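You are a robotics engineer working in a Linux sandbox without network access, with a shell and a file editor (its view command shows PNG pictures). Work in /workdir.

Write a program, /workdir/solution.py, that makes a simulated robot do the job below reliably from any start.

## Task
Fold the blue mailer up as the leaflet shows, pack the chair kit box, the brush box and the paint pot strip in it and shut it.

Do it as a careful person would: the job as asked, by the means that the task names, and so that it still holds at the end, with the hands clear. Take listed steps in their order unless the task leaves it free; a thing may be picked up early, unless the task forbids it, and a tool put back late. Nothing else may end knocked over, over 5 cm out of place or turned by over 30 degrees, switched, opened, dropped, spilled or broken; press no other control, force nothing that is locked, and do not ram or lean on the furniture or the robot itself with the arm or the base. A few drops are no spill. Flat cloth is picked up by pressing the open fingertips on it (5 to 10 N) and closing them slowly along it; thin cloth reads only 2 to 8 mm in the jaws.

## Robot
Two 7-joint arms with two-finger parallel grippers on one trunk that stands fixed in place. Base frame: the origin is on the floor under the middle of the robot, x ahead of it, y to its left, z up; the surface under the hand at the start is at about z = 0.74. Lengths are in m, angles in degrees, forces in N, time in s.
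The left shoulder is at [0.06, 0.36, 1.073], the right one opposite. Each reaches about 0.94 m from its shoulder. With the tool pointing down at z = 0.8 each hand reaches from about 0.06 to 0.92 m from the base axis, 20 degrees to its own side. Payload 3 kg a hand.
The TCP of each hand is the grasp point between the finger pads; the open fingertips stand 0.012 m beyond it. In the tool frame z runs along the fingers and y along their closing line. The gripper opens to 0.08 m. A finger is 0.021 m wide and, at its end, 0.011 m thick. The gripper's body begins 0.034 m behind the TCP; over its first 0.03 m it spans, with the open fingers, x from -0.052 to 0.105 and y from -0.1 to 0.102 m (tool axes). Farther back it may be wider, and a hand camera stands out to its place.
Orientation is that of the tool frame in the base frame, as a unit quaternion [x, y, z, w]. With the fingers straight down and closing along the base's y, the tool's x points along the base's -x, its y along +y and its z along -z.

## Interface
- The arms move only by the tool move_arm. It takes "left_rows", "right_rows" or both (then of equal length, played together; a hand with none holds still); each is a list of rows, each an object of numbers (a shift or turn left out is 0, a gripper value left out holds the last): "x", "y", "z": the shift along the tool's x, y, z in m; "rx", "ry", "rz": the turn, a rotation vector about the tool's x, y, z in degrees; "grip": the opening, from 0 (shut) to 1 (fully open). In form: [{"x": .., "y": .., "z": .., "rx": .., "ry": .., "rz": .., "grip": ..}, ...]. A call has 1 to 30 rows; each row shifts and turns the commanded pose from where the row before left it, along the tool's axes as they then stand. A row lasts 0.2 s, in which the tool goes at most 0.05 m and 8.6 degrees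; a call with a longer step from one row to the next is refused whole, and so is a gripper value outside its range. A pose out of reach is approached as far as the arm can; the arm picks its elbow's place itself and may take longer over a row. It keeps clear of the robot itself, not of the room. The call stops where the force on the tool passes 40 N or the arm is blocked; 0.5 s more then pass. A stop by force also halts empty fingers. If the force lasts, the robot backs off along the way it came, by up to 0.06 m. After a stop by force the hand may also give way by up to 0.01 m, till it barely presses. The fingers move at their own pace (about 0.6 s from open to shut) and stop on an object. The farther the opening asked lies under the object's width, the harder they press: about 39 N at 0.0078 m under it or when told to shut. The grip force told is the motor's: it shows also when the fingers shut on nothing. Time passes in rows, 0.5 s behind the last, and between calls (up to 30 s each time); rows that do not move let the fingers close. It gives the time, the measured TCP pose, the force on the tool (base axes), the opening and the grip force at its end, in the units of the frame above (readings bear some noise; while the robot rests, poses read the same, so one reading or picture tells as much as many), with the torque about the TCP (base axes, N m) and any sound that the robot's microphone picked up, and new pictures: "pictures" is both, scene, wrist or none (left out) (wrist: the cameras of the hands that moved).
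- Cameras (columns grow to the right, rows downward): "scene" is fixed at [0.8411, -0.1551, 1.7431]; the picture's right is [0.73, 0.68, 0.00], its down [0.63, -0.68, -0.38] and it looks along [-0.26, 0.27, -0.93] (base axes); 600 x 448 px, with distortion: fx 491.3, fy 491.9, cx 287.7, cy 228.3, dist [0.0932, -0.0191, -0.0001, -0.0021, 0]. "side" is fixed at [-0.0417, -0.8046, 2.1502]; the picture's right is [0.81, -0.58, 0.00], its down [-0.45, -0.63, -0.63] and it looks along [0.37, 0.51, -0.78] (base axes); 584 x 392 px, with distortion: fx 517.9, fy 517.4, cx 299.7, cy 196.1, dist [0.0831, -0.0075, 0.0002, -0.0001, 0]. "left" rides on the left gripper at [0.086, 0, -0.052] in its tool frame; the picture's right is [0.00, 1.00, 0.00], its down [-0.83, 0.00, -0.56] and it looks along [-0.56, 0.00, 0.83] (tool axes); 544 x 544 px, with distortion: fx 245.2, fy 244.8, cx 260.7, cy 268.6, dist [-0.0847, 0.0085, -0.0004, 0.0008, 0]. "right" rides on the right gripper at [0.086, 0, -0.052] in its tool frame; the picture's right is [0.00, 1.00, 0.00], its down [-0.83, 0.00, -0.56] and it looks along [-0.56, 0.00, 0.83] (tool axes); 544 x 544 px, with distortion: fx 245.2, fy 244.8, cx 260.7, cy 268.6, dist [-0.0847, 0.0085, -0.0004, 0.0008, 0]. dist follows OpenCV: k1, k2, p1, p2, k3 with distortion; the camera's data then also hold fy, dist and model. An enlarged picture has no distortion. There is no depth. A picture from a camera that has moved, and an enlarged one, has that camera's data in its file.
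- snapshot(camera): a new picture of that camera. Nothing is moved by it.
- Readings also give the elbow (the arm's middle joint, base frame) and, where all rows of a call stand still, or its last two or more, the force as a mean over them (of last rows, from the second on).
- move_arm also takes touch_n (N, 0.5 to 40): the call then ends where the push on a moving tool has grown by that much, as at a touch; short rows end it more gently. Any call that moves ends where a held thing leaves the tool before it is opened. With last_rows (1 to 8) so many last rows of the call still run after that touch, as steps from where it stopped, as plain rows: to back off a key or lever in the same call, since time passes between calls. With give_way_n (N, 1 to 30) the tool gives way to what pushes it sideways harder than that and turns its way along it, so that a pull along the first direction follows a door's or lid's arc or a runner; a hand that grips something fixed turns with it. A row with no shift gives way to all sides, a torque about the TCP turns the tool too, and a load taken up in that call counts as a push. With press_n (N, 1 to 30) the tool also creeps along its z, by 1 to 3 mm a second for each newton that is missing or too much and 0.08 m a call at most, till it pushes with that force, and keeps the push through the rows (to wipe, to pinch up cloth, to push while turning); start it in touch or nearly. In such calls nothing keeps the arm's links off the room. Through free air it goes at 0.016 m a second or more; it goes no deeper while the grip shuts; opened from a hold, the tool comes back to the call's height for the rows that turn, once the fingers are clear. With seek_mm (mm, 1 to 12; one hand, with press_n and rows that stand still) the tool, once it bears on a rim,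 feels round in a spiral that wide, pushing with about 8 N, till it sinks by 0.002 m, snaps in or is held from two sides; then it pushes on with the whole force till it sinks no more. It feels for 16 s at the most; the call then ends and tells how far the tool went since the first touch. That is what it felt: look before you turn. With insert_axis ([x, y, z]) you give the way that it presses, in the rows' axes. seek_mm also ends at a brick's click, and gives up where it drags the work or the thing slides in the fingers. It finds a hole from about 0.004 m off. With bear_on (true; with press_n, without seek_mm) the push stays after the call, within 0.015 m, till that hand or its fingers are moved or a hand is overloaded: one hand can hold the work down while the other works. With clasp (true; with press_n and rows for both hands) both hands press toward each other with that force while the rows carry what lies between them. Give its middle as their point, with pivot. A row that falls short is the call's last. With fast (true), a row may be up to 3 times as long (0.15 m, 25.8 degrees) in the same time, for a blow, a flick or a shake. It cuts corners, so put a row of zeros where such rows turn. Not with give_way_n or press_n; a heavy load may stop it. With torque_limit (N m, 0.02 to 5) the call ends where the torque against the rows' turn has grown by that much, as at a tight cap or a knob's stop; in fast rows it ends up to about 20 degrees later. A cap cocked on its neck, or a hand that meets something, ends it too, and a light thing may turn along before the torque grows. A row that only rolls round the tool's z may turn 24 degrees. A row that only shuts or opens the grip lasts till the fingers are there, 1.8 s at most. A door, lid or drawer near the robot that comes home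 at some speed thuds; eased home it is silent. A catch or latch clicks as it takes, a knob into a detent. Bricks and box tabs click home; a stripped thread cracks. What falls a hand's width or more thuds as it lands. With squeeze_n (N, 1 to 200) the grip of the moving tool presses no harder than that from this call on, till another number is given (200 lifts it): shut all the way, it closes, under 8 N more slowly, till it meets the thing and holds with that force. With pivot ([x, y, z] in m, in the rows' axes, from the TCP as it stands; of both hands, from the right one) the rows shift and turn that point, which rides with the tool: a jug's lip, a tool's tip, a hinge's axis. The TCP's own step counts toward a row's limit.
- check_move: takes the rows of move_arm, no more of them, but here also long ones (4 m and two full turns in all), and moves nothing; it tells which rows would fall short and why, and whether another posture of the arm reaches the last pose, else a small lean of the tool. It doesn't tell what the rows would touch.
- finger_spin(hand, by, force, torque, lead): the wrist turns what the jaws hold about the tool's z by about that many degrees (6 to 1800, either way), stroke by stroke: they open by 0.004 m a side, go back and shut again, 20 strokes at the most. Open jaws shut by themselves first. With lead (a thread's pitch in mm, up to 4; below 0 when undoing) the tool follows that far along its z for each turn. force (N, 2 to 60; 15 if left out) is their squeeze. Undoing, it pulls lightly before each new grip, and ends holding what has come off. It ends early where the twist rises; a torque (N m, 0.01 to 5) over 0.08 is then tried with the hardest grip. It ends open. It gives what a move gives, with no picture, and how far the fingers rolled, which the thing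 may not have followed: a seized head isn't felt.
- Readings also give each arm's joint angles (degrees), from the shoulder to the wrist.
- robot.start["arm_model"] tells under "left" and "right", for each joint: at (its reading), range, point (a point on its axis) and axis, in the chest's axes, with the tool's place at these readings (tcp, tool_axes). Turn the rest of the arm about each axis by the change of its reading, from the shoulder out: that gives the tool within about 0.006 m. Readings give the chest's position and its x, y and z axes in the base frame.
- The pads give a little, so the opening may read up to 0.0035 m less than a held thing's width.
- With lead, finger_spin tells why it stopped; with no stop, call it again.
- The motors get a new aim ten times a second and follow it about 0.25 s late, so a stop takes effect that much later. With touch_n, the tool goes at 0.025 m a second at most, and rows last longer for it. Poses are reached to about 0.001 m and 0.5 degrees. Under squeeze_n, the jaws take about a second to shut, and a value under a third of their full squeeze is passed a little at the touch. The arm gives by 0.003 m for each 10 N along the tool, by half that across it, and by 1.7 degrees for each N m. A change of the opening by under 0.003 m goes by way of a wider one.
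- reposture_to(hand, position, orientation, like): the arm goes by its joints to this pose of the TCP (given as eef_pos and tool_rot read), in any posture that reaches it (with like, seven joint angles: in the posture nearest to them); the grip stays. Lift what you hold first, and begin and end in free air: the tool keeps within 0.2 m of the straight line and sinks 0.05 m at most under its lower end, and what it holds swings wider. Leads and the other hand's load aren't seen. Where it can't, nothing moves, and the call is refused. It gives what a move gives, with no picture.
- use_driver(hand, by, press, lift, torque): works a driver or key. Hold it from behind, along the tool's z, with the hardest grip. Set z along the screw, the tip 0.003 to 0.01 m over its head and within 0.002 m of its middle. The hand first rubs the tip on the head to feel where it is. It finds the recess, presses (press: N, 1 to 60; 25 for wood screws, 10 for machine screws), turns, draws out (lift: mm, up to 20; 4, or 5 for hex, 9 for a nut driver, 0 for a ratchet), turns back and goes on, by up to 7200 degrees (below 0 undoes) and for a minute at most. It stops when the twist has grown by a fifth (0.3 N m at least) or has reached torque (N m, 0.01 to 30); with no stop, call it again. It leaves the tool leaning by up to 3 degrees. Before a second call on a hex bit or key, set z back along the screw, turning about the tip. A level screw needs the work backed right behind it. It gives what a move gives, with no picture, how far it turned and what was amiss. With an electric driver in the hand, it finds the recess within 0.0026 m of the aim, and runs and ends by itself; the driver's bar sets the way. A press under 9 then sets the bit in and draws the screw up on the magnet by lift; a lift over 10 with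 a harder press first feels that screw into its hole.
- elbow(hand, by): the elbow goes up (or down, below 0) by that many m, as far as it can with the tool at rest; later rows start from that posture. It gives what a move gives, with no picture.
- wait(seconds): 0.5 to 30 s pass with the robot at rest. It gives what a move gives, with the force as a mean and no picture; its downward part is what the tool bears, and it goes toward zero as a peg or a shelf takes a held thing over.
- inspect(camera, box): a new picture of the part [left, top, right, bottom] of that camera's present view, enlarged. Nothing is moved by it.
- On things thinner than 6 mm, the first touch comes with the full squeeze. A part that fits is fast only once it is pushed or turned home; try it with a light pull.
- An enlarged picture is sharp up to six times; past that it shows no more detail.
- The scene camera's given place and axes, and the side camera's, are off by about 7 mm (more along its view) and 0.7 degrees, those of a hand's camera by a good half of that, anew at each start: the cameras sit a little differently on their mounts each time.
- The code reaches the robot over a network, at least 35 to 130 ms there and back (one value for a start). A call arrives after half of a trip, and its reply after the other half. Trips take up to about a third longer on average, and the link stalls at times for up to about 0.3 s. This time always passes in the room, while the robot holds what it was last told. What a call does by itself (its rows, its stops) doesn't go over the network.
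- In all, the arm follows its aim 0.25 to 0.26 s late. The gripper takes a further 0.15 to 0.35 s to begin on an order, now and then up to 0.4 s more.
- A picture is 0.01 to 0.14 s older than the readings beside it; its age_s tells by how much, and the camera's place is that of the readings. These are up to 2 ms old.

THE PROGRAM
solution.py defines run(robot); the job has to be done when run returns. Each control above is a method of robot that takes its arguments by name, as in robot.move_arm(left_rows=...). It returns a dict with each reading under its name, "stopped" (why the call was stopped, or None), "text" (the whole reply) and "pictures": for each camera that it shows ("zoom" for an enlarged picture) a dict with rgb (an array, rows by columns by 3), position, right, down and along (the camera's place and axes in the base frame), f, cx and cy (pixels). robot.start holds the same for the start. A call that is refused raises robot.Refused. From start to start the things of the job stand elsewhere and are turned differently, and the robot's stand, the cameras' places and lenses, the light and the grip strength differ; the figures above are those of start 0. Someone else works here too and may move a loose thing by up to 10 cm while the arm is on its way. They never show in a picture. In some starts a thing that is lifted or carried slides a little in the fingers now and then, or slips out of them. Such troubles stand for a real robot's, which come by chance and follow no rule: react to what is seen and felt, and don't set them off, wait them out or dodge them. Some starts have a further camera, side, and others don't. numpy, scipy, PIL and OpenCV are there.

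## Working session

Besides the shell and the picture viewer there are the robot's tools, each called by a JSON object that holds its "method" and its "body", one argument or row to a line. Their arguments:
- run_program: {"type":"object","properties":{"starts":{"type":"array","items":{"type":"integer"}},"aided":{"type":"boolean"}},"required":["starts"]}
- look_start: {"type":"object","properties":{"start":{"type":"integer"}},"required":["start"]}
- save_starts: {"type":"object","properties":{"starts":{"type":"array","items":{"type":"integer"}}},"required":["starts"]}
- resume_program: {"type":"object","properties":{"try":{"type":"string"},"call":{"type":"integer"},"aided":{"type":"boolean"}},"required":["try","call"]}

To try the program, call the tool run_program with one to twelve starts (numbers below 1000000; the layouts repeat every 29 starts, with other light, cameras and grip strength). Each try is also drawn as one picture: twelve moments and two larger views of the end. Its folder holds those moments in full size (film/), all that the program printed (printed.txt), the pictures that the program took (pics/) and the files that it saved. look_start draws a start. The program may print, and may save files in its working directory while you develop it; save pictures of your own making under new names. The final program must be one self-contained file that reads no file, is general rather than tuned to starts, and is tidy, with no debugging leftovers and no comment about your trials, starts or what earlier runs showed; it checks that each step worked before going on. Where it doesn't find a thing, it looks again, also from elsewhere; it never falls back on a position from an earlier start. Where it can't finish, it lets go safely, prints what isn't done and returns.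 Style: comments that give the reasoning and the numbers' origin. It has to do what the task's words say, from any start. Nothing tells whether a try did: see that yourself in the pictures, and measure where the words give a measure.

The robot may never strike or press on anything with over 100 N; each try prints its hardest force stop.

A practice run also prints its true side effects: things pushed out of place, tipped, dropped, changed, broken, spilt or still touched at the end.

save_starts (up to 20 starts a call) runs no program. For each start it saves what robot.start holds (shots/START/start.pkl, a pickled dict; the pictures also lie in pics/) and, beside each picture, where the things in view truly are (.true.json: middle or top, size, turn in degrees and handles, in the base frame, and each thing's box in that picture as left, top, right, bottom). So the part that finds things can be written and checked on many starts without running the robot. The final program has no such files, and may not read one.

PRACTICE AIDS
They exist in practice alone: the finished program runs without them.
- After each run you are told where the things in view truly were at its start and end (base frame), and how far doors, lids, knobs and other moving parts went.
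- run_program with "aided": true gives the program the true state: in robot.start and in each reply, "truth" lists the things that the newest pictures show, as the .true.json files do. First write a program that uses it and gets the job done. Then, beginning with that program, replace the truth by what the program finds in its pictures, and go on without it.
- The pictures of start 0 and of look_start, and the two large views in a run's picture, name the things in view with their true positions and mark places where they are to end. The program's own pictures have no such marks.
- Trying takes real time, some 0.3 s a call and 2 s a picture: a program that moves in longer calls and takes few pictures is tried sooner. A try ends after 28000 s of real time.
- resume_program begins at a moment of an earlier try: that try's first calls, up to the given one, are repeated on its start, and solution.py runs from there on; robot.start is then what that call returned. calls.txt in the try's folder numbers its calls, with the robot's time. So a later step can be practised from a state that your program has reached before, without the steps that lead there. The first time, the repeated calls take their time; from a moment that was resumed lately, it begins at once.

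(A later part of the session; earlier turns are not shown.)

```bash
cd /workdir; cat dev/sim.py | head -260; cat dev/src/z_dev.py
```

```text
"""Offline replica: card with crease law, two floating compliant hands, arm IK for reach."""
import mujoco, numpy as np, cv2, pickle, copy
from scipy.spatial import ConvexHull
from scipy.spatial.transform import Rotation as Rot
def rect(x0,x1,y0,y1): return [(x0,y0),(x1,y0),(x1,y1),(x0,y1)]
def mir(P,sx=1,sy=1): return [(x*sx,y*sy) for x,y in P]
EAR=[(85,54.3),(127,54.3),(132,59),(132,101),(107,114.5),(85,116)]
WING=[(77.2,121.7),(86.7,122.5),(96.4,125.8),(105.6,131.1),(115.8,140),(125.6,150.3),(135,163),(135,191),(77.2,212.2)]
TUCK=[(72.5,218.1),(72.5,259),(69.6,270),(61.5,278),(50.5,281)]
PAN={'front wall':('base',(0,-51.5),(0,-1),170,rect(-85,85,-117,-51.5)),
     'back wall':('base',(0,51.5),(0,1),170,rect(-85,85,51.5,118.6)),
     'lid':('back wall',(0,118.6),(0,1),155,rect(-77.5,77.5,118.6,218.1)),
     'tuck':('lid',(0,218.1),(0,1),145,TUCK+mir(TUCK,-1)[::-1])}
for n,s in(('left',-1),('right',1)):
    PAN[n+' front ear']=('front wall',(85*s,-85),(s,0),62,mir(EAR,s,-1))
    PAN[n+' back ear']=('back wall',(85*s,85),(s,0),62,mir(EAR,s))
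    PAN[n+' outer wall']=('base',(88.2*s,0),(s,0),103,mir(rect(88.2,155.3,-52.7,52.7),s))
    PAN[n+' wall top']=(n+' outer wall',(155.3*s,0),(s,0),97,mir(rect(155.3,162.2,-48.7,48.7),s))
    PAN[n+' inner wall']=(n+' wall top',(162.2*s,0),(s,0),97,mir([(162.2,-48.5),(226.5,-45.6),(226.5,45.6),(162.2,48.5)],s))
    PAN[n+' lid wing']=('lid',(77.2*s,167),(s,0),90,mir(WING,s))
ITEMS={'chair kit box':(112,52,16),'brush box':(125,32,16),'paint pot strip':(108,22,16)}
def V(a): return ' '.join(f'{v:.6g}' for v in np.ravel(a))
def boxv(x0,x1,y0,y1,z0,z1): return np.array([(x,y,z) for x in(x0,x1) for y in(y0,y1) for z in(z0,z1)],float)
def cylv(r,z0,z1,n=14): return np.array([(r*np.cos(a),r*np.sin(a),z) for a in np.arange(n)*2*np.pi/n for z in(z0,z1)])
class Arm:
    def __init__(s,m):
        s.at=np.radians(m['at']); s.rng=np.radians(m['range']); s.pt=np.array(m['point'])+[0,0,1.073]; s.ax=np.array(m['axis']); s.ax/=np.linalg.norm(s.ax,axis=1)[:,None]
        s.tcp=np.array(m['tcp'])+[0,0,1.073]; s.R=Rot.from_matrix(np.array(m['tool_axes']).T).as_matrix(); s.q=s.at.copy()
    def fk(s,q):
        R=np.eye(3); t=np.zeros(3); P=[];A=[]
        for i in range(7):
            P.append(R@s.pt[i]+t); A.append(R@s.ax[i])
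            Q=cv2.Rodrigues(s.ax[i]*(q[i]-s.at[i]))[0]; t=t+R@(s.pt[i]-Q@s.pt[i]); R=R@Q
        return R@s.tcp+t,R@s.R,np.array(P),np.array(A)
    def ik(s,p,R,q=None,n=12):
        q=(s.q if q is None else q).copy(); mid=s.rng.mean(1); half=(s.rng[:,1]-s.rng[:,0])/2
        for k in range(n):
            p1,R1,P,A=s.fk(q); e=np.r_[p-p1,0.3*cv2.Rodrigues(R@R1.T)[0].ravel()]
            J=np.vstack([np.cross(A,p1-P).T,0.3*A.T]); Ji=J.T@np.linalg.inv(J@J.T+1e-4*np.eye(6))
            u=(q-mid)/half; g=-0.3*u**7-0.02*np.array([q[0],0,q[2],0,q[4],0,0])
            dq=Ji@e+(k<n-3)*(np.eye(7)-np.linalg.pinv(J)@J)@g
            q=np.clip(q+dq*min(1,0.3/np.abs(dq).max()),s.rng[:,0],s.rng[:,1])
        p1,R1,_,_=s.fk(q); return q,np.linalg.norm(p1-p)+0.2*np.linalg.norm(cv2.Rodrigues(R@R1.T)[0])
    def balls(s,q):
        p,R,P,A=s.fk(q); out=[]; A[4]*=np.sign(A[4]@(P[4]-P[3]))
        def cap(a,b,r): out.extend([(*(a+(b-a)*t),r) for t in np.linspace(0,1,4)])
        cap(P[3]-0.06*A[3],P[3]+0.06*A[3],0.06); cap(P[4]-0.31*A[4],P[4]-0.21*A[4],0.06)
        cap(P[4]-0.2*A[4]-0.05*A[5],P[4]-0.075*A[5],0.04); cap(P[5]-0.07*A[5],P[5]+0.01*A[5],0.052)
        w=p-0.207*R[:,2]; cap(w-0.045*R[:,2],w+0.08*R[:,2],0.045); cap(P[5],w,0.05)
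        cap(p+R@[0,-0.075,-0.062],p+R@[0,0.075,-0.062],0.036); cap(p+R@[0.05,0,-0.075],p+R@[0.09,0,-0.06],0.025)
        return np.array(out)
class Sim:
    class Refused(Exception): pass
    def __init__(s,edge=0.452,c=(0.458,0.1),yaw=-90,start=25,mu=0.4,kc=0.145,weak=0.85,board=(0.6,-0.33,0),items=False,exc=1):
        s.meshes={}; s.shape={}; s.edge=edge; s.kc=kc; s.weak=weak; s.My={}; s.e=np.full(len(PAN),20.)
        def geom(name,v,extra=''):
            v=np.array(v,float)/1000; lo,hi=v.min(0),v.max(0); s.shape[name]=v
            if len(v)==8 and (np.isclose(v,lo)|np.isclose(v,hi)).all(): s.shape[name]=v-(lo+hi)/2; return f'<geom name="{name}" type="box" pos="{V((lo+hi)/2)}" size="{V((hi-lo)/2)}" {extra}/>'
            s.meshes[name]=v; return f'<geom name="{name}" type="mesh" mesh="{name}" {extra}/>'
        def panel(n,org):
            if n=='base': h=(0,0); poly=rect(-88.2,88.2,-51.5,51.5); x=f'<body name="base" pos="{c[0]} {c[1]} 0.7415" euler="0 0 {yaw}"><freejoint/>'
            else:
                _,h,d,L,poly=PAN[n]; k=kc*L/170/0.35*(s.weak if 'wall top' in n else s.weak*1.05 if 'inner' in n else 1); s.My[n]=k*0.35
                x=f'<body name="{n}" pos="{V((np.r_[h,0]-np.r_[org,0])/1000)}"><joint name="{n}" axis="{d[1]} {-d[0]} 0" stiffness="{k}" damping="{k*0.01}" frictionloss="{k*0.35*0.1}" solimpfriction="0.999 0.9999 0.001" solreffriction="0.005 1" armature="2e-5" range="-120 178"/>'
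            if n=='base':
                x+=geom(n,boxv(-79.3,79.3,-51.5,51.5,-1.5,1.5),'density="270"')
                for k,g in enumerate((-1,1)):
                    x+=geom(f'base{k}',boxv(*sorted((83.8*g,88.2*g)),-51.5,51.5,-1.5,1.5),'density="270"')
                    for j,e in enumerate((-1,1)): x+=geom(f'base{k}{j}',boxv(*sorted((79.3*g,83.8*g)),*sorted((11*e,51.5*e)),-1.5,1.5),'density="270"')
            else: x+=geom(n,[(a-h[0],b-h[1],z) for a,b in poly for z in(-1.5,1.5)],'density="270"')
            if 'inner' in n: x+=geom(n.split()[0]+' tab',boxv(*sorted((64*d[0],67.8*d[0])),-9,9,-1.4,1.4),'density="270"')
            return x+''.join(panel(k,h) for k,v in PAN.items() if v[0]==n)+'</body>'
        body=panel('base',None)+geom('table',boxv(edge*1e3,edge*1e3+700,-600,700,705,740)); eq=''; act=''
        Rb=Rot.from_euler('z',board[2],degrees=True)
        body+=geom('board',Rb.apply(boxv(-75,75,-125,125,740,752))+[board[0]*1e3,board[1]*1e3,0])
        for (n,d),o in zip(ITEMS.items(),(-85,0,75)):
            body+=f'<body name="{n}" pos="{V(Rb.apply([0,o/1e3,0.76])+[board[0],board[1],0])}" euler="0 0 {board[2]}">'+'<freejoint/>'*items+geom(n,boxv(-d[0]/2,d[0]/2,-d[1]/2,d[1]/2,-8,8),'mass="0.04"')+'</body>'
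        st=pickle.load(open(f'/workdir/shots/{start}/start.pkl','rb')); s.arm={h:Arm(st['arm_model'][h]) for h in('left','right')}; s.cmd={}
        for h in('left','right'):
            p=np.array(st[h+'_eef_pos']); H=h[0].upper(); s.cmd[h]=(p,np.diag([-1.,1,-1]))
            body+=f'<body name="m{h}" mocap="true" pos="{V(p)}" quat="0 0 1 0"/><body name="w{h}" pos="{V(p)}" quat="0 0 1 0" gravcomp="1"><freejoint/><inertial pos="0 0 0" mass="20" diaginertia=".3 .3 .3"/><body name="{h}" gravcomp="1"><inertial pos="0 0 0" mass=".3" diaginertia=".002 .002 .002"/>'
            for i,a in enumerate(np.eye(3)): body+=f'<joint name="{h}s{i}" type="slide" axis="{V(a)}" stiffness="{(6667,6667,3333)[i]}" damping="100"/>'
            for i,a in enumerate(np.eye(3)): body+=f'<joint name="{h}r{i}" axis="{V(a)}" stiffness="33.7" damping=".6"/>'
            body+=geom(H+'body',boxv(-31,31,-100,100,-100,-35))+geom(H+'cyl',cylv(51,-160,-43))+geom(H+'cam',boxv(81,102,-12,12,-72,-49))
            for g in(1,-1):
                f=H+('+' if g>0 else '-')
                body+=f'<body name="{f}" gravcomp="1"><inertial pos="0 0 0" mass=".1" diaginertia="1e-4 1e-4 1e-4"/><joint name="{f}" type="slide" axis="0 {g} 0" range="0 .04" damping="30" armature="1" solreflimit=".005 1" solimplimit=".99 .999 .001"/>'
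                body+=geom(f+'tip',boxv(-10.5,10.5,0,11*g,-7,12),'condim="4"')+geom(f+'shank',np.r_[boxv(-10.5,10.5,1*g,13*g,-7,-7),boxv(-10.5,10.5,6*g,26*g,-34,-34)])+'</body>'
            body+='</body></body>'
            eq+=f'<weld body1="w{h}" body2="m{h}" solref=".01 1" solimp=".999 .9999 .001"/><joint joint1="{H}+" joint2="{H}-" solref=".005 1" solimp=".999 .9999 .001"/>'
            act+=f'<position name="{h}" joint="{H}+" kp="20000" forcerange="-78 78"/>'
        for n,g in(('left',-1),('right',1)): eq+=f'<connect name="{n}" site1="tab{n}" site2="slot{n}" active="false" solref=".01 1"/>'
        for n,g in(('left',-1),('right',1)):
            body=body.replace(f'<geom name="{n} inner wall"',f'<site name="tab{n}" pos="{g*0.0668} 0 0"/><geom name="{n} inner wall"').replace('<geom name="base"',f'<site name="slot{n}" pos="{g*0.0813} 0 0.0003"/><geom name="base"')
        ex=''.join(f'<exclude body1="{a}" body2="{n} {e} ear"/>' for n in('left','right') for e in('front','back') for a in('base',n+' outer wall')[:exc])+''.join(f'<exclude body1="{H}+" body2="{H}-"/>' for H in'LR')
        xml=f'''<mujoco><option timestep=".0025" integrator="implicitfast" cone="elliptic" impratio="20" tolerance="1e-6" jacobian="sparse"/><default><geom friction="{mu} .002 0" solref=".005 1" solimp=".98 .999 .0005"/></default>
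        <asset>{''.join(f'<mesh name="{n}" vertex="{V(v)}"/>' for n,v in s.meshes.items())}</asset><worldbody>{body}</worldbody><contact>{ex}</contact><equality>{eq}</equality><actuator>{act}</actuator></mujoco>'''
        s.m=mujoco.MjModel.from_xml_string(xml); s.d=mujoco.MjData(s.m); m,d=s.m,s.d
        s.adr=np.array([m.joint(n).qposadr[0] for n in PAN]); s.jid=np.array([m.joint(n).id for n in PAN]); s.M=np.array([s.My[n] for n in PAN]); s.gn=[m.geom(i).name for i in range(m.ngeom)]
        for H in'LR':
            for g in'+-': d.joint(H+g).qpos=0.04
        d.ctrl[:]=0.04; s.grip={h:1. for h in s.cmd}; s.bear={}; s.sq={h:26 for h in s.cmd}; s.frames=[]; s.touch={}; s.notes={}; s.sound=[]; s.rec=None; s.pk=0
        s.faces={}
        for i,n in enumerate(s.gn):
            v=m.mesh_vert[m.mesh_vertadr[m.geom_dataid[i]]:][:m.mesh_vertnum[m.geom_dataid[i]]].astype(float) if n in s.meshes else s.shape[n]; hl=ConvexHull(v); F={}
            for t,e in zip(hl.simplices,hl.equations): F.setdefault(tuple(np.round(e[:3],2)+0.),set()).update(t)
            s.faces[n]=[]
            for e,t in F.items():
                P=v[list(t)]; u=P[0]-P.mean(0); w=np.cross(e,u); s.faces[n].append((np.array(e),P[np.argsort(np.arctan2((P-P.mean(0))@w,(P-P.mean(0))@u))]))
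        s.run(0.2); s.start=s.read()
    def save(s,f): pickle.dump(dict(d=copy.copy(s.d),sp=s.m.qpos_spring.copy(),o={k:getattr(s,k) for k in('cmd','grip','bear','sq','arm','e')}),open(f,'wb'))
    def load(s,f):
        k=pickle.load(open(f,'rb')); s.d=k['d']; s.m.qpos_spring[:]=k['sp']; s.__dict__.update(k['o']); mujoco.mj_forward(s.m,s.d); s.start=s.read()
    def preset(s,c,yaw,**A):
        '''A: initials=(angle, largest past fold)'''
        s.d.qpos[:7]=[*c,0.7416,np.cos(np.radians(yaw/2)),0,0,np.sin(np.radians(yaw/2))]
        for i,n in enumerate(PAN):
            k=''.join(w[0] for w in n.split()).upper()
            if k in A:
                th,mx=A[k]; s.e[i]=max(20,(0.5 if mx>0 else 0.6)*abs(mx)+4); s.d.qpos[s.adr[i]]=np.radians(th); s.m.qpos_spring[s.adr[i]]=np.radians(mx-np.sign(mx)*s.e[i])
        mujoco.mj_forward(s.m,s.d); s.run(0.5); s.start=s.read()
    def pose(s,n): b=s.d.body(n); return b.xpos.copy(),b.xmat.reshape(3,3).copy()
    def force(s,h):
        a=s.m.joint(h+'s0').qposadr[0]; q=s.d.qpos[a:a+6]; R=s.pose(h)[1]; return R@(q[:3]*(6667,6667,3333)),R@q[3:]*33.7
    def tick(s,tgt):
        m,d=s.m,s.d
        for i,h in enumerate(('left','right')):
            p,R=tgt[h]; d.mocap_pos[i]=p; mujoco.mju_mat2Quat(d.mocap_quat[i],np.ascontiguousarray(R).ravel())
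            now=d.joint(h[0].upper()+'+').qpos[0]; want=max(s.grip[h]*0.04 if s.grip[h]>0.01 else -1,now-s.sq[h]/1e4)
            d.ctrl[i]+=np.clip(want-d.ctrl[i],-0.00067,0.00067)
        th=np.degrees(d.qpos[s.adr]); r=np.degrees(m.qpos_spring[s.adr])
        s.e=np.maximum(s.e,np.where(th>0,0.5,0.6)*abs(th)+4); m.qpos_spring[s.adr]=np.radians(np.clip(r,th-s.e,th+s.e)); m.jnt_stiffness[s.jid]=s.M/np.radians(s.e)
        mujoco.mj_step(m,d,nstep=4)
    def watch(s):
        f=np.zeros(6); o={}
        for i in range(s.d.ncon):
            c=s.d.contact[i]; a,b=sorted((s.gn[c.geom1],s.gn[c.geom2]))
            if b in('table','board') and a[0] not in'LR' or a in('table','board'): continue
            mujoco.mj_contactForce(s.m,s.d,i,f); o[a,b]=o.get((a,b),0)+f[0]
        for k,v in o.items():
            if v>0.3: s.touch[k]=max(s.touch.get(k,0),v)
    def run(s,T,to=None,press=None):
        a=dict(s.cmd); to=to or {}; n=int(round(T/0.01)); off={h:np.zeros(3) for h in a}
        w={h:cv2.Rodrigues(a[h][1].T@to[h][1])[0].ravel() for h in to}; pr={**s.bear,**(press or {})}
        for k in range(1,n+1):
            for h,(N,ax) in pr.items():
                u=s.cmd[h][1]@ax; f=-s.force(h)[0]@u; off[h]=off[h]+u*0.01*(max(0.016,0.002*N) if f<0.3 else np.clip(0.0015*(N-f),-0.03,0.03))
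            for h in a: s.cmd[h]=(a[h][0]+off[h]+(to[h][0]-a[h][0])*k/n,a[h][1]@cv2.Rodrigues(w[h]*k/n)[0]) if h in to else (a[h][0]+off[h],a[h][1])
            s.tick(s.cmd)
            if k%5==0: s.watch()
            for h in to:
                F=s.force(h)[0]; s.pk=max(s.pk,np.linalg.norm(F))
                if np.linalg.norm(F)>40: return 'the force passed its limit '+h
                if s.tn and np.linalg.norm(F-s.F0[h])>s.tn: return 'as much as was asked'
    def reach(s):
        for h,A in s.arm.items():
            A.q,e=A.ik(*s.cmd[h],n=6); mg=np.degrees(np.minimum(A.q-A.rng[:,0],A.rng[:,1]-A.q))
            if e>0.003: s.notes['REACH '+h]=max(s.notes.get('REACH '+h,0),round(e*1000))
            if mg.min()<6: s.notes[f'lim {h} j{mg.argmin()+1}']=round(np.degrees(A.q[mg.argmin()]))
        a,b=[A.balls(A.q) for A in s.arm.values()]
        g=(np.linalg.norm(a[:,None,:3]-b[None,:,:3],axis=2)-a[:,None,3]-b[None,:,3]).min()
        if g<0.07: s.notes['armgap']=min(s.notes.get('armgap',99),round(g*1000))
        for h,k in(('left',a),('right',b)):
            z=(k[:,2]-k[:,3]-0.74)[(k[:,0]+k[:,3]>s.edge)|(k[:,0]-k[:,3]<0.2)]
            if len(z) and z.min()<0.04: s.notes['low '+h]=min(s.notes.get('low '+h,99),round(z.min()*1000))
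    def move_arm(s,left_rows=None,right_rows=None,touch_n=None,press_n=None,bear_on=False,insert_axis=(0,0,1),squeeze_n=None,pictures=None,fast=False):
        rows={h:r for h,r in(('left',left_rows),('right',right_rows)) if r}; stop=None; s.tn=touch_n; s.F0={h:s.force(h)[0] for h in rows}; s.sound=[]
        for h in rows:
            s.bear.pop(h,None)
            if squeeze_n: s.sq[h]=min(26,squeeze_n)
        pr={h:(press_n,np.array(insert_axis,float)) for h in rows} if press_n else None
        for i in range(len(list(rows.values())[0])):
            to={}; T=0.2
            for h,rs in rows.items():
                r=rs[i]; p,R=s.cmd[h]; dv=np.array([r.get(k,0) for k in'xyz']); w=np.array([r.get('r'+k,0) for k in'xyz'])
                assert np.linalg.norm(dv)<0.0501*(1+2*fast) and np.linalg.norm(w)<8.61*(1+2*fast),'row too long'
                to[h]=(p+R@dv,R@cv2.Rodrigues(np.radians(w))[0])
                if touch_n: T=max(T,np.linalg.norm(dv)/0.025)
                if 'grip' in r:
                    if not dv.any() or np.abs(np.r_[dv,w]).max()<1e-9: T=max(T,abs(r['grip']-s.grip[h])*0.7)
                    s.grip[h]=r['grip']
            stop=s.run(T,to,pr); s.reach()
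            if s.rec and i%s.rec==s.rec-1: s.shot()
            if stop: break
        s.tn=None; s.run(0.3,None,pr)
        if bear_on: s.bear.update(pr)
        return s.read(stop)
    tn=None
    def snapshot(s,camera=None): return s.read()
    def wait(s,seconds): s.run(min(seconds,1)); return s.read()
    def read(s,stop=None):
        r=dict(stopped=stop,text='\n'.join('sound: '+k for k in s.sound),time=s.d.time)
        for h in s.cmd:
            p,R=s.pose(h); F,T=s.force(h)
            r.update({h+'_eef_pos':p,h+'_tool_rot':Rot.from_matrix(R).as_quat(),h+'_contact_force':F,h+'_torque':T,h+'_finger_gap':2*s.d.joint(h[0].upper()+'+').qpos[0],h+'_joint angles':np.degrees(s.arm[h].q)})
        def thing(n,k):
            p,R=s.pose(k); return dict(name=n,centre=np.round(p,4).tolist(),yaw=round(np.degrees(np.arctan2(R[1,0],R[0,0])),1),tilt=round(np.degrees(np.arccos(min(1,R[2,2])))))
        r['truth']=[thing('blue mailer','base')]+[thing(n,n) for n in ITEMS]+[dict(name='blue mailer '+n,now=np.degrees(s.d.qpos[a])) for n,a in zip(PAN,s.adr)]
        return r
    def report(s):
        o={}
        for (a,b),v in s.touch.items():
            k=a.replace('+tip','t').replace('-tip','t').replace('+shank','s').replace('-shank','s')+'/'+(''.join(w[0] for w in b.split()).upper() if ' ' in b else b)
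            if ' ' in a: k=''.join(w[0] for w in a.split()).upper()+k[len(a):]
            o[k]=max(o.get(k,0),v)
        t=' '.join(f'{k}:{v:.0f}' for k,v in sorted(o.items()))+f' peak {s.pk:.0f} '+(str(s.notes) if s.notes else ''); s.touch={}; s.notes={}; s.pk=0; return t
    views=((-150,30),); size=(400,300); scale=900; at=None
    def shot(s,tag=''):
        for az,el in s.views: s.frames.append(s.draw(az,el,tag))
    def draw(s,az,el,tag=''):
        W,H=s.size; az,el=np.radians([az,el]); n=np.array([np.cos(az)*np.cos(el),np.sin(az)*np.cos(el),np.sin(el)]); r=np.array([-np.sin(az),np.cos(az),0]); C=np.array([r,np.cross(r,n),n])
        c=s.pose('base')[0]+[0,0,0.05] if s.at is None else np.array(s.at); im=np.full((H,W,3),245,np.uint8); zb=np.full((H,W),-1e9); yy,xx=np.mgrid[:H,:W]; wire=[]
        for i,g in enumerate(s.gn):
            R=s.d.geom_xmat[i].reshape(3,3); col=np.array((200,200,200) if g in('table','board') else (230,90,60) if g[0]=='L' else (60,170,60) if g[0]=='R' else (220,180,90) if g in ITEMS else (90,140,230))
            for e,P in s.faces[g]:
                N=C@R@e
                if N[2]<1e-3: continue
                Q=(P@R.T+s.d.geom_xpos[i]-c)@C.T*s.scale+[W/2,H/2,0]; pts=np.round(Q[:,:2]*16).astype(np.int32)
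                if g[1:] in('body','cyl','cam'):
                    if g[1:]!='cyl' or len(P)>4 or i%1==0 and abs(N[2])<0.3: wire.append((pts,col))
                    continue
                k=np.zeros((H,W),np.uint8); cv2.fillConvexPoly(k,pts,1,8,4); cv2.polylines(k,[pts],True,2,1,8,4)
                z=np.minimum(Q[0,2]-((xx-Q[0,0])*N[0]+(yy-Q[0,1])*N[1])/N[2],Q[:,2].max()); ok=(k>0)&(z>zb)
                zb[ok]=z[ok]; im[ok]=col*(0.6+0.4*abs(N@[0.3,-0.7,0.65])); im[ok&(k==2)]=col*0.35
        for pts,col in wire: cv2.polylines(im,[pts],True,col.tolist(),1,cv2.LINE_AA,4)
        cv2.putText(im,tag,(3,13),0,0.45,(0,0,0),1); cv2.rectangle(im,(0,0),(W-1,H-1),(0,0,0)); return im
    def sheet(s,cols=4,f='/workdir/tmp/s.png'):
        F=s.frames+[s.frames[0]*0]*(-len(s.frames)%cols); cv2.imwrite(f,np.vstack([np.hstack(F[i:i+cols]) for i in range(0,len(F),cols)])[...,::-1]); s.frames=[]

# ---- development wrapper
import pickle, sys, builtins, traceback, os, time
np.set_printoptions(precision=1, suppress=True, linewidth=160)
REAL = 'S' not in globals() and 'Sim' not in globals()
_LOG = open('log.txt', 'w') if REAL else sys.stdout
def print(*a): builtins.print(*(('  !! SAID',) if sys._getframe(1).f_code.co_name in ('do','bring_blank','close','pack','work') else ()),*a, file=_LOG, flush=True)
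EDGES={(0.581, 0.227): 400, (0.521, 0.128): 350, (0.526, 0.245): 400, (0.542, 0.123): 450, (0.549, 0.13): 400, (0.578, 0.139): 450, (0.583, 0.299): 400, (0.52, 0.065): 400, (0.461, 0.179): 350, (0.628, 0.235): 500, (0.528, 0.199): 400, (0.726, 0.341): 500, (0.711, 0.182): 450, (0.499, 0.171): 400, (0.608, 0.362): 450, (0.586, 0.059): 450, (0.524, 0.085): 400, (0.55, 0.222): 350, (0.619, 0.184): 450, (0.53, 0.23): 400, (0.672, 0.232): 450, (0.45, 0.166): 350, (0.531, 0.167): 400, (0.553, 0.151): 400, (0.649, 0.098): 400, (0.596, 0.073): 450, (0.544, 0.089): 450, (0.776, 0.199): 550, (0.635, 0.223): 450}
def things(r):
    t=r.get('truth',[])
    if isinstance(t,dict): t=t.get('things',t)
    return {x['name']:x for x in t}
def angles(t):
    o=' '.join(''.join(w[0] for w in n.split()[2:]).upper()+f"={x['now']:.0f}" for n,x in sorted(t.items()) if 'now' in x and abs(x['now'])>2.5)
    if 'blue mailer' in t: m=t['blue mailer']; o+=f" | {m['centre'][0]*1000:.0f} {m['centre'][1]*1000:.0f} {m['yaw']}"+(f" tilt {m['tilt']}" if m['tilt']>1 else '')
    return o
_N=[0]
def dump(tag,o):
    _N[0]+=1
    for p in o['pics'].values(): p=dict(p)
    pickle.dump(o,open(f'look{_N[0]:03d}_{tag}.pkl','wb'))
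    print(f'LOOK {_N[0]} {tag}:',angles(o['truth']))
_call=Arms.call; _C=[0]
def call(s,control,**kw):
    if REAL and _J: _ST[_C[0]]=pickle.dumps(enc(_J[0])); pickle.dump((_C[0],_ST[_C[0]]),_SF); _SF.flush()
    _C[0]+=1
    f=sys._getframe(1); chain=[]
    while f:
        if isinstance(f.f_locals.get('self'),Job) and f.f_code.co_name[0]!='<': chain.append(f'{f.f_code.co_name}')
        f=f.f_back
    r=_call(s,control,**kw)
    if control!='snapshot':
        o=f"#{_C[0]} {chain[0] if chain else ''}"
        for k in NAME:
            n=NAME[k]
            if n+'_rows' in kw or kw.get('hand')==n: o+=f" {n[0].upper()}{np.round(s.pose(k).p,1).tolist()} F{np.round(s.force(k)).astype(int).tolist()} g{s.gap(k):.1f} q{np.round(r[n+'_joint angles']).astype(int).tolist()}".replace(', ',',')
        print(o)
        x=' | '.join(l for l in r['text'].split('\n') if l and not (control=='elbow' and 'out of reach' in l) and not l.startswith(('time','left_','right_','chest','left joints allow','right joints allow','stops so far')))
        if x: print('  !!',x[:400])
        if not REAL: print('       ',s.robot.report())
    return r
Arms.call=call
_refine=Arms.refine; _ERR=[]
def refine(s,side):
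    _ERR.append((_C[0],side,*(s.measured(side).p-s.aim[side].p),s.doubt[side])); _refine(s,side)
Arms.refine=refine
_J=[]; _ST={}; _SF=open('states.pkl','wb') if REAL else None
SKIP=('robot','reading','views','T','now','card','distances')
def enc(o,top=None):
    if type(o).__name__ in('Job','Arms','Eyes','Pose','Frame','Pinch','Card'):
        return ('__o',type(o).__name__,{k:enc(v) for k,v in o.__dict__.items() if k not in SKIP and not callable(v) and not(k=='arms' and type(o).__name__!='Job')})
    if isinstance(o,dict): return {k:enc(v) for k,v in o.items()}
    if type(o) in(list,tuple): return type(o)(enc(v) for v in o)
    return o
def dec(o,into=None):
    if type(o) is tuple and len(o)==3 and isinstance(o[0],str) and o[0]=='__o':
        n=into if into is not None else object.__new__(globals()[o[1]])
        for k,v in o[2].items(): setattr(n,k,dec(v,getattr(n,k,None) if k in('arms','eyes') else None))
        return n
    if isinstance(o,dict): return {k:dec(v) for k,v in o.items()}
    if type(o) in(list,tuple): return type(o)(dec(v) for v in o)
    return o
def restore(job,run,n):
    f=open(f'/workdir/runs/{run}/states.pkl','rb')
    while True:
        k,b=pickle.load(f)
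        if k==n:
            dec(pickle.loads(b),job); _C[0]=n; p=f'/workdir/runs/{run}/dist.pkl'
            job.eyes.distances=pickle.load(open(p,'rb')) if os.path.exists(p) else [np.full((len(Eyes.XS),len(Eyes.YS)),500.0)]*2
            _N[0]=n; return
def see(job,tag='',cam='side'):
    r=job.arms.call('snapshot',camera=cam); print('SEE',tag,angles(things(r)))
def run(robot):
    job=Job(robot); _J.append(job)
    try: MAIN(job)
    except Exception:
        e=sys.exc_info(); print('FAIL',repr(e[1]),[(f.name,f.lineno) for f in traceback.extract_tb(e[2])][2:])
    pickle.dump((_C[0],pickle.dumps(enc(job))),_SF); _SF.flush()
    pickle.dump(job.eyes.distances,open('dist.pkl','wb'))
    print('END',angles(things(robot.snapshot(camera='scene')))); np.save('err.npy',np.array(_ERR))
def MAIN(job): job.work()
def see_all(job,tag='',cams=('scene','left','right'),keep=None):
    T={}
    for c in cams: T.update(things(job.arms.call('snapshot',camera=c)))
    o=angles(T)
    if keep: o=' '.join(w for w in o.split('|')[0].split() if re.match(keep,w))+' |'+o.split('|')[-1]
    print('SEE',tag,o); return T
```

```bash
cd /workdir; ls runs | tail -32; ls runs/096_start114; cat runs/096_start114/printed.txt; tail -100 runs/096_start114/calls.txt | cut -c1-170
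```

```text
092_start88
092_start89
092_start90
092_start91
092_start92
092_start93
092_start95
092_start96
092_start98
092_start99
093_start68
093_start74
093_start82
093_start87
094_start87
095_start87
096_start101
096_start102
096_start103
096_start104
096_start105
096_start109
096_start110
096_start114
096_start115
096_start116
096_start127
096_start97
097_start114
098_start114
098_start143
098_start172
calls.txt
film
film.png
pics
printed.txt
solution.py
Stopped, as three tries to tuck the lid in have failed.  Not done: shutting the lid.
350 701.1 s move_arm
351 701.2 s snapshot
352 703.5 s move_arm
353 705.2 s move_arm
354 706.9 s move_arm
355 708.9 s move_arm
356 711.6 s move_arm
357 711.6 s snapshot
358 711.9 s snapshot
359 715.8 s move_arm
360 719.3 s move_arm
361 720.7 s move_arm
362 722.1 s move_arm
363 723.3 s move_arm
364 723.3 s snapshot
365 726.1 s move_arm
366 726.2 s snapshot
367 728.8 s move_arm
368 728.9 s snapshot
369 730.9 s move_arm
370 731.0 s snapshot
371 732.7 s move_arm
372 734.2 s move_arm
373 735.7 s move_arm
374 737.7 s move_arm
375 740.9 s move_arm
376 740.9 s snapshot
377 741.3 s snapshot
378 744.4 s move_arm
379 747.5 s move_arm
380 748.6 s move_arm
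381 750.0 s move_arm
382 751.7 s move_arm
383 751.7 s snapshot
384 753.2 s move_arm
385 754.8 s move_arm
386 754.9 s snapshot
387 755.0 s snapshot
388 761.2 s move_arm
389 762.4 s move_arm
390 763.9 s move_arm
391 765.5 s move_arm
392 772.1 s move_arm
393 773.3 s move_arm
394 777.0 s move_arm
395 779.0 s move_arm
396 785.1 s move_arm
397 785.9 s move_arm
398 786.8 s move_arm
399 787.5 s move_arm
400 788.5 s move_arm
401 791.5 s move_arm
402 792.8 s move_arm
403 797.4 s move_arm
404 802.2 s move_arm
405 804.8 s move_arm
406 804.8 s snapshot
407 804.9 s snapshot
408 813.0 s move_arm
409 814.1 s move_arm
410 815.7 s move_arm
411 817.3 s move_arm
412 823.8 s move_arm
413 824.6 s move_arm
414 828.4 s move_arm
415 830.1 s move_arm
416 836.3 s move_arm
417 837.1 s move_arm
418 837.9 s move_arm
419 838.6 s move_arm
420 839.4 s move_arm
421 842.4 s move_arm
422 843.8 s move_arm
423 849.2 s move_arm
424 853.8 s move_arm
425 857.1 s move_arm
426 857.2 s snapshot
427 857.3 s snapshot
428 865.3 s move_arm
429 866.6 s move_arm
430 868.2 s move_arm
431 869.8 s move_arm
432 877.1 s move_arm
433 878.0 s move_arm
434 882.6 s move_arm
435 884.4 s move_arm
436 890.6 s move_arm
437 891.4 s move_arm
438 892.2 s move_arm
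439 892.9 s move_arm
440 893.7 s move_arm
441 896.7 s move_arm
442 898.0 s move_arm
443 902.6 s move_arm
444 907.2 s move_arm
445 910.0 s move_arm
446 910.0 s snapshot
447 910.2 s snapshot
448 912.9 s move_arm
449 913.7 s move_arm
```

```bash
cd /workdir; for s in 114 143 172; do echo == $s; grep -n -A200 "pin_side" runs/098_start$s/log.txt | grep -E "shut|SEE|pin_side|LOOK|END" | cut -c1-175 | head -36; done
```

```text
== 114
460:#440 pin_side R[99.1,-33.4,104.5] F[0,1,1] g0.0 q[-14,52,39,112,92,53,19]
461-SEE [-0.1 -0.   0.2] [ 2.3  0.6 -1.8] BW=84 FW=87 L=-66 | 611 125 -92.0
462:#442 pin_side R[96.6,-33.7,86.3] F[-1,0,0] g0.0 q[-13,54,38,111,92,53,18]
463-SEE [-0.1 -0.2 -0. ] [-0.2  0.3  1. ] BW=84 FW=87 L=-66 | 611 125 -92.0
464:#444 pin_side R[96.3,-33.3,80.7] F[1,1,6] g0.0 q[-12,55,38,110,92,53,17]
465-SEE [-0.1  0.3 -0.3] [-0.3  0.6 -4.9] BW=84 FW=87 L=-66 | 611 125 -92.0
466:#446 pin_side R[95.3,-33.1,80.5] F[2,-2,21] g0.0 q[-12,56,38,110,92,54,17]
467-SEE [ 0.1  0.5 -0.1] [-0.8  0.4  0.8] BW=84 FW=87 L=-66 | 611 125 -92.0
468-#448 shut L[-143.0,138.3,74.5] F[0,0,0] g0.0 q[-11,71,1,65,80,98,44]
469-#449 shut L[-62.3,138.8,72.9] F[0,0,0] g0.0 q[-5,69,3,69,84,92,42]
470-SEE [-0.   0.2 -0.2] [-0.3 -1.3 -0.7] BW=84 FW=87 L=-66 TF=40 | 612 126 -92.0
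471-#451 shut L[-62.4,52.0,145.4] F[0,0,0] g0.0 q[-4,46,1,100,84,93,94]
472-SEE [ 0.1 -0.1 -0.1] [-0.4  1.  -0.3] FW=87 L=23 TF=40 | 611 126 -92.0
473-#453 shut L[-60.9,31.7,177.6] F[0,-1,0] g61.8 q[-5,39,1,107,85,93,91]
474-SEE [-0.1  0.1  0.1] [ 1.1 -0.3  0.3] FW=87 L=20 TF=40 | 611 126 -92.0
475-#455 shut L[-62.3,-10.6,97.4] F[-1,-2,3] g62.5 q[-6,46,2,110,83,91,13]
476-SEE [ 0.  -0.1 -0.1] [-0.3 -1.1  0.5] L=63 TF=105 | 612 126 -92.0
477-#457 shut L[-62.4,-10.3,96.7] F[0,-4,6] g62.8 q[-6,46,2,110,83,92,15]
478-SEE [-0.   0.1  0.5] [-0.4 -1.1  1.3] L=65 TF=104 | 612 126 -92.0
479-#459 shut L[-62.5,-10.3,95.8] F[-1,-4,6] g62.5 q[-6,46,2,110,83,91,17]
480-SEE [-0.3 -0.1  0.5] [-0.5 -1.3  1.9] L=67 | 612 126 -92.0
481-#461 shut L[-62.5,-9.7,94.7] F[0,-3,6] g62.4 q[-6,46,2,110,83,92,19]
482-SEE [-0.2  0.   0.5] [-0.5 -0.9  1.5] L=70 | 612 126 -92.0
483-#463 shut L[-62.6,-9.8,94.6] F[0,-3,6] g62.4 q[-6,46,2,110,83,92,20]
484-SEE [-0.2  0.1  0.6] [-0.6 -1.2  2.2] L=72 | 612 126 -92.0
485-#465 shut L[-63.3,-18.2,89.1] F[0,1,8] g80.0 q[-6,46,2,111,83,91,25]
486-SEE [ 0.3 -0.1  0.9] [-1.3  1.1  2.1] L=82 | 611 126 -91.0
487-#467 shut L[-62.1,-19.6,110.8] F[0,1,0] g80.0 q[-6,43,2,113,83,91,27]
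488-SEE [0.1 0.1 0.1] [-0.1 -0.4 -1.2] L=82 | 611 126 -91.0
489-#469 shut L[-240.6,-20.7,230.6] F[0,1,0] g80.0 q[-2,9,-6,123,31,57,-29]
490-SEE [-0.1  0.5  0.1] [-0.6 -0.7  0.6] BW=86 FW=85 L=82 TF=92 | 611 127 -91.0
492-SEE [ 0.8  0.3 -0.2] [ 1.2  0.5 -3.9]  | 611 127 -91.0
494-LOOK 54 fit_box: LFE=89 LIW=86 LLW=94 LOW=90 LWT=93 L=82 RFE=89 RIW=85 RLW=93 ROW=90 RWT=94 | 611 127 -91.0
503-LOOK 55 fit_box: LFE=89 LIW=86 LLW=94 LOW=90 LWT=93 L=96 RFE=89 RIW=85 RLW=93 ROW=90 RWT=94 | 611 127 -91.0
505-  !! SAID The mailer is folded, packed and shut.
506-END LFE=89 LIW=86 LLW=94 LOW=90 LWT=93 L=96 RFE=89 RIW=85 RLW=93 ROW=90 RWT=94 | 611 127 -91.0
== 143
403:#378 pin_side R[96.5,-34.3,105.9] F[0,0,-1] g0.2 q[-10,51,36,110,92,56,21]
404-SEE [ 0.2  0.2 -0.2] [-0.2 -0.3 -0.4] BW=84 FW=87 L=-66 | 613 130 -90.0
405:#380 pin_side R[96.7,-34.4,85.9] F[0,0,0] g0.2 q[-9,54,35,109,91,56,20]
406-SEE [ 0.2  0.1 -0.4] [ 0.  -0.4  0.6] BW=84 FW=87 L=-66 | 613 130 -90.0
407:#382 pin_side R[96.1,-33.9,80.6] F[0,1,7] g0.2 q[-9,54,35,108,91,56,19]
408-SEE [ 0.1  0.4 -0.3] [-0.6  0.2 -4.9] BW=84 FW=87 L=-66 | 613 130 -90.0
409:#384 pin_side R[95.4,-34.0,80.4] F[2,-1,22] g0.2 q[-9,55,35,108,92,56,19]
410-SEE [-0.2  0.5  0. ] [-0.7  0.   0.8] BW=84 FW=87 L=-66 | 613 131 -90.0
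411-#386 shut L[-142.7,139.6,72.2] F[1,0,2] g0.0 q[-12,71,3,66,79,97,43]
412-#387 shut L[-64.5,140.1,71.1] F[0,0,0] g0.0 q[-6,69,4,70,84,91,41]
413-SEE [0.  0.1 0.1] [-2.5 -0.1 -1. ] BW=84 FW=87 L=-66 TF=43 | 613 131 -90.0
414-#389 shut L[-61.9,52.1,146.1] F[0,0,1] g0.0 q[-8,46,4,101,84,91,93]
415-SEE [-0.   0.1 -0.1] [0.1 1.1 0.4] FW=87 L=21 TF=43 | 612 131 -90.0
416-#391 shut L[-62.3,32.6,178.1] F[0,0,0] g62.1 q[-8,39,4,108,84,91,92]
417-SEE [ 0.  -0.2 -0.1] [-0.3  0.7  0.8] FW=87 L=18 TF=43 | 612 131 -90.0
418-#393 shut L[-62.3,-10.4,97.5] F[1,-3,2] g62.5 q[-9,46,5,111,83,90,13]
419-SEE [ 0.1  0.2 -0.3] [-0.3 -0.7  0.6] L=62 TF=109 | 612 131 -90.0
420-#395 shut L[-62.6,-9.2,96.9] F[1,0,3] g63.1 q[-9,46,5,111,83,90,15]
421-SEE [0.3 0.2 0.3] [-0.6  0.1  1.5] L=62 TF=110 | 612 131 -90.0
422-#397 shut L[-62.4,-9.6,96.3] F[0,-2,6] g62.9 q[-9,46,4,111,83,90,16]
423-SEE [ 0.3 -0.1  0.2] [-0.4 -0.4  2.4] L=64 TF=108 | 612 131 -90.0
424-#399 shut L[-62.5,-9.9,95.5] F[-1,-3,6] g63.0 q[-9,46,5,111,83,90,18]
425-SEE [0.3 0.2 0.6] [-0.5 -1.   2.3] L=67 | 612 131 -90.0
426-#401 shut L[-62.0,-9.3,94.8] F[-2,-4,7] g63.0 q[-9,46,5,111,83,90,20]
427-SEE [0.4 0.  0.7] [ 0.  -0.5  2.4] L=69 | 612 131 -90.0
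428-#403 shut L[-62.5,-18.6,90.2] F[-1,-1,7] g79.8 q[-9,46,4,112,83,90,25]
429-SEE [0.3 0.2 0.8] [-0.5  0.8  3.1] L=77 | 612 132 -89.0
430-#405 shut L[-62.1,-19.1,111.9] F[0,0,0] g80.0 q[-9,43,5,114,83,90,27]
431-SEE [0.2 0.3 0. ] [-0.1  0.3 -0.2] L=77 | 612 132 -89.0
432-#407 shut L[-240.2,-19.8,229.9] F[0,0,0] g80.0 q[-5,8,-3,124,31,56,-28]
433-SEE [0.1 0.1 0.2] [-0.2  0.2 -0.1] BW=88 FW=85 L=77 TF=96 | 612 132 -89.0
435-SEE [ 0.8  0.5 -0.2] [ 0.6  0.8 -4.4]  | 612 132 -89.0
437-LOOK 46 fit_box: LFE=89 LIW=87 LLW=94 LOW=90 LWT=92 L=77 RFE=89 RIW=85 RLW=93 ROW=90 RWT=94 | 612 132 -89.0
445-LOOK 47 fit_box: LFE=89 LIW=87 LLW=94 LOW=90 LWT=92 L=94 RFE=89 RIW=85 RLW=93 ROW=90 RWT=94 | 611 132 -90.0
447-  !! SAID The mailer is folded, packed and shut.
448-END LFE=89 LIW=87 LLW=94 LOW=90 LWT=92 L=94 RFE=89 RIW=85 RLW=93 ROW=90 RWT=94 | 611 132 -90.0
== 172
426:#400 pin_side R[97.8,-31.6,106.5] F[1,0,0] g0.0 q[-4,49,28,108,93,62,24]
427-SEE [0.1 0.1 0. ] [1.  2.4 0.2] BW=84 FW=87 L=-66 | 620 128 -89.0
428:#402 pin_side R[96.8,-34.1,85.9] F[0,-1,1] g0.0 q[-4,52,28,107,92,62,22]
429-SEE [ 0.1 -0.  -0.1] [ 0.1 -0.1  0.6] BW=84 FW=87 L=-66 | 620 128 -89.0
430:#404 pin_side R[95.8,-33.5,80.9] F[0,0,7] g0.0 q[-3,52,27,106,92,62,22]
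431-SEE [ 0.1  0.3 -0.2] [-0.9  0.6 -4.6] BW=84 FW=87 L=-66 | 620 128 -89.0
432:#406 pin_side R[95.2,-33.4,80.5] F[0,-1,20] g0.0 q[-3,53,28,106,92,62,22]
433-SEE [ 0.1  0.6 -0.2] [-0.4  0.1  0.6] BW=84 FW=87 L=-66 | 620 128 -89.0
434-#408 shut L[-140.6,139.1,73.1] F[0,0,0] g0.3 q[-9,70,-2,67,85,98,42]
435-#409 shut L[-60.6,139.4,73.4] F[-1,0,-1] g0.3 q[-3,68,0,70,88,92,41]
436-SEE [ 0.  0. -0.] [ 1.4 -0.8  0.6] BW=85 FW=87 L=-66 TF=43 | 620 128 -89.0
437-#411 shut L[-62.8,51.9,146.7] F[0,1,-1] g0.3 q[-3,45,-1,101,88,92,93]
438-SEE [-0.1  0.  -0.2] [-0.8  0.9  1. ] FW=87 L=19 TF=43 | 619 129 -89.0
439-#413 shut L[-61.8,32.0,178.3] F[0,1,0] g62.4 q[-3,39,-1,108,88,92,91]
440-SEE [ 0.2  0.2 -0.1] [ 0.2 -0.2  1.1] FW=87 L=15 TF=43 | 619 129 -89.0
441-#415 shut L[-61.8,-10.6,97.1] F[0,-1,1] g62.4 q[-3,46,-1,111,87,92,13]
442-SEE [ 0.  -0.1 -0.1] [ 0.2 -1.3  0.3] L=61 TF=109 | 619 129 -89.0
443-#417 shut L[-61.6,-9.0,97.8] F[0,-1,4] g62.9 q[-3,46,-1,111,87,92,15]
444-SEE [0.  0.2 0.2] [0.4 0.  2.5] L=61 TF=110 | 619 129 -89.0
445-#419 shut L[-61.6,-8.5,96.5] F[-1,-3,5] g62.5 q[-4,46,-1,110,87,92,16]
446-SEE [-0.   0.2  0.7] [0.4 0.3 2.6] L=63 TF=110 | 619 129 -89.0
447-#421 shut L[-61.5,-8.3,96.0] F[0,-4,9] g62.5 q[-3,46,-1,110,87,92,18]
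448-SEE [0.1 0.2 0.5] [0.5 0.3 2.9] L=66 TF=109 | 619 129 -89.0
449-#423 shut L[-61.3,-8.7,95.9] F[-2,-3,3] g62.2 q[-4,46,-1,110,87,92,18]
451-SEE [0.  0.  2.4] [ 0.7 -0.3  3.5] L=66 TF=108 | 619 129 -89.0
452-#425 shut L[-63.3,-17.5,90.9] F[0,0,9] g79.5 q[-4,46,0,112,87,92,25]
453-SEE [0.  0.1 0.8] [-1.3  1.6  3.9] L=77 | 619 129 -89.0
454-#427 shut L[-63.2,-19.4,112.5] F[0,0,-1] g79.9 q[-4,42,0,114,87,92,27]
455-SEE [ 0.   0.2 -0.2] [-1.2 -0.3  0.5] L=78 | 619 129 -89.0
456-#429 shut L[-238.8,-19.8,230.5] F[-1,0,0] g79.9 q[0,8,-8,125,32,55,-27]
457-SEE [-0.2  0.1  0.3] [1.2 0.2 0.5] BW=87 FW=85 L=77 TF=95 | 619 129 -89.0
459-SEE [ 1.   0.3 -0.1] [-0.3 -0.3 -3.8]  | 619 129 -89.0
461-LOOK 50 fit_box: LFE=89 LIW=87 LLW=95 LOW=90 LWT=93 L=77 RFE=89 RIW=85 RLW=92 ROW=90 RWT=94 | 619 129 -89.0
470-LOOK 51 fit_box: LFE=89 LIW=87 LLW=95 LOW=90 LWT=93 L=94 RFE=89 RIW=85 RLW=92 ROW=90 RWT=94 | 619 129 -89.0
472-  !! SAID The mailer is folded, packed and shut.
473-END LFE=89 LIW=87 LLW=95 LOW=90 LWT=93 L=94 RFE=89 RIW=85 RLW=92 ROW=90 RWT=94 | 619 129 -89.0
```

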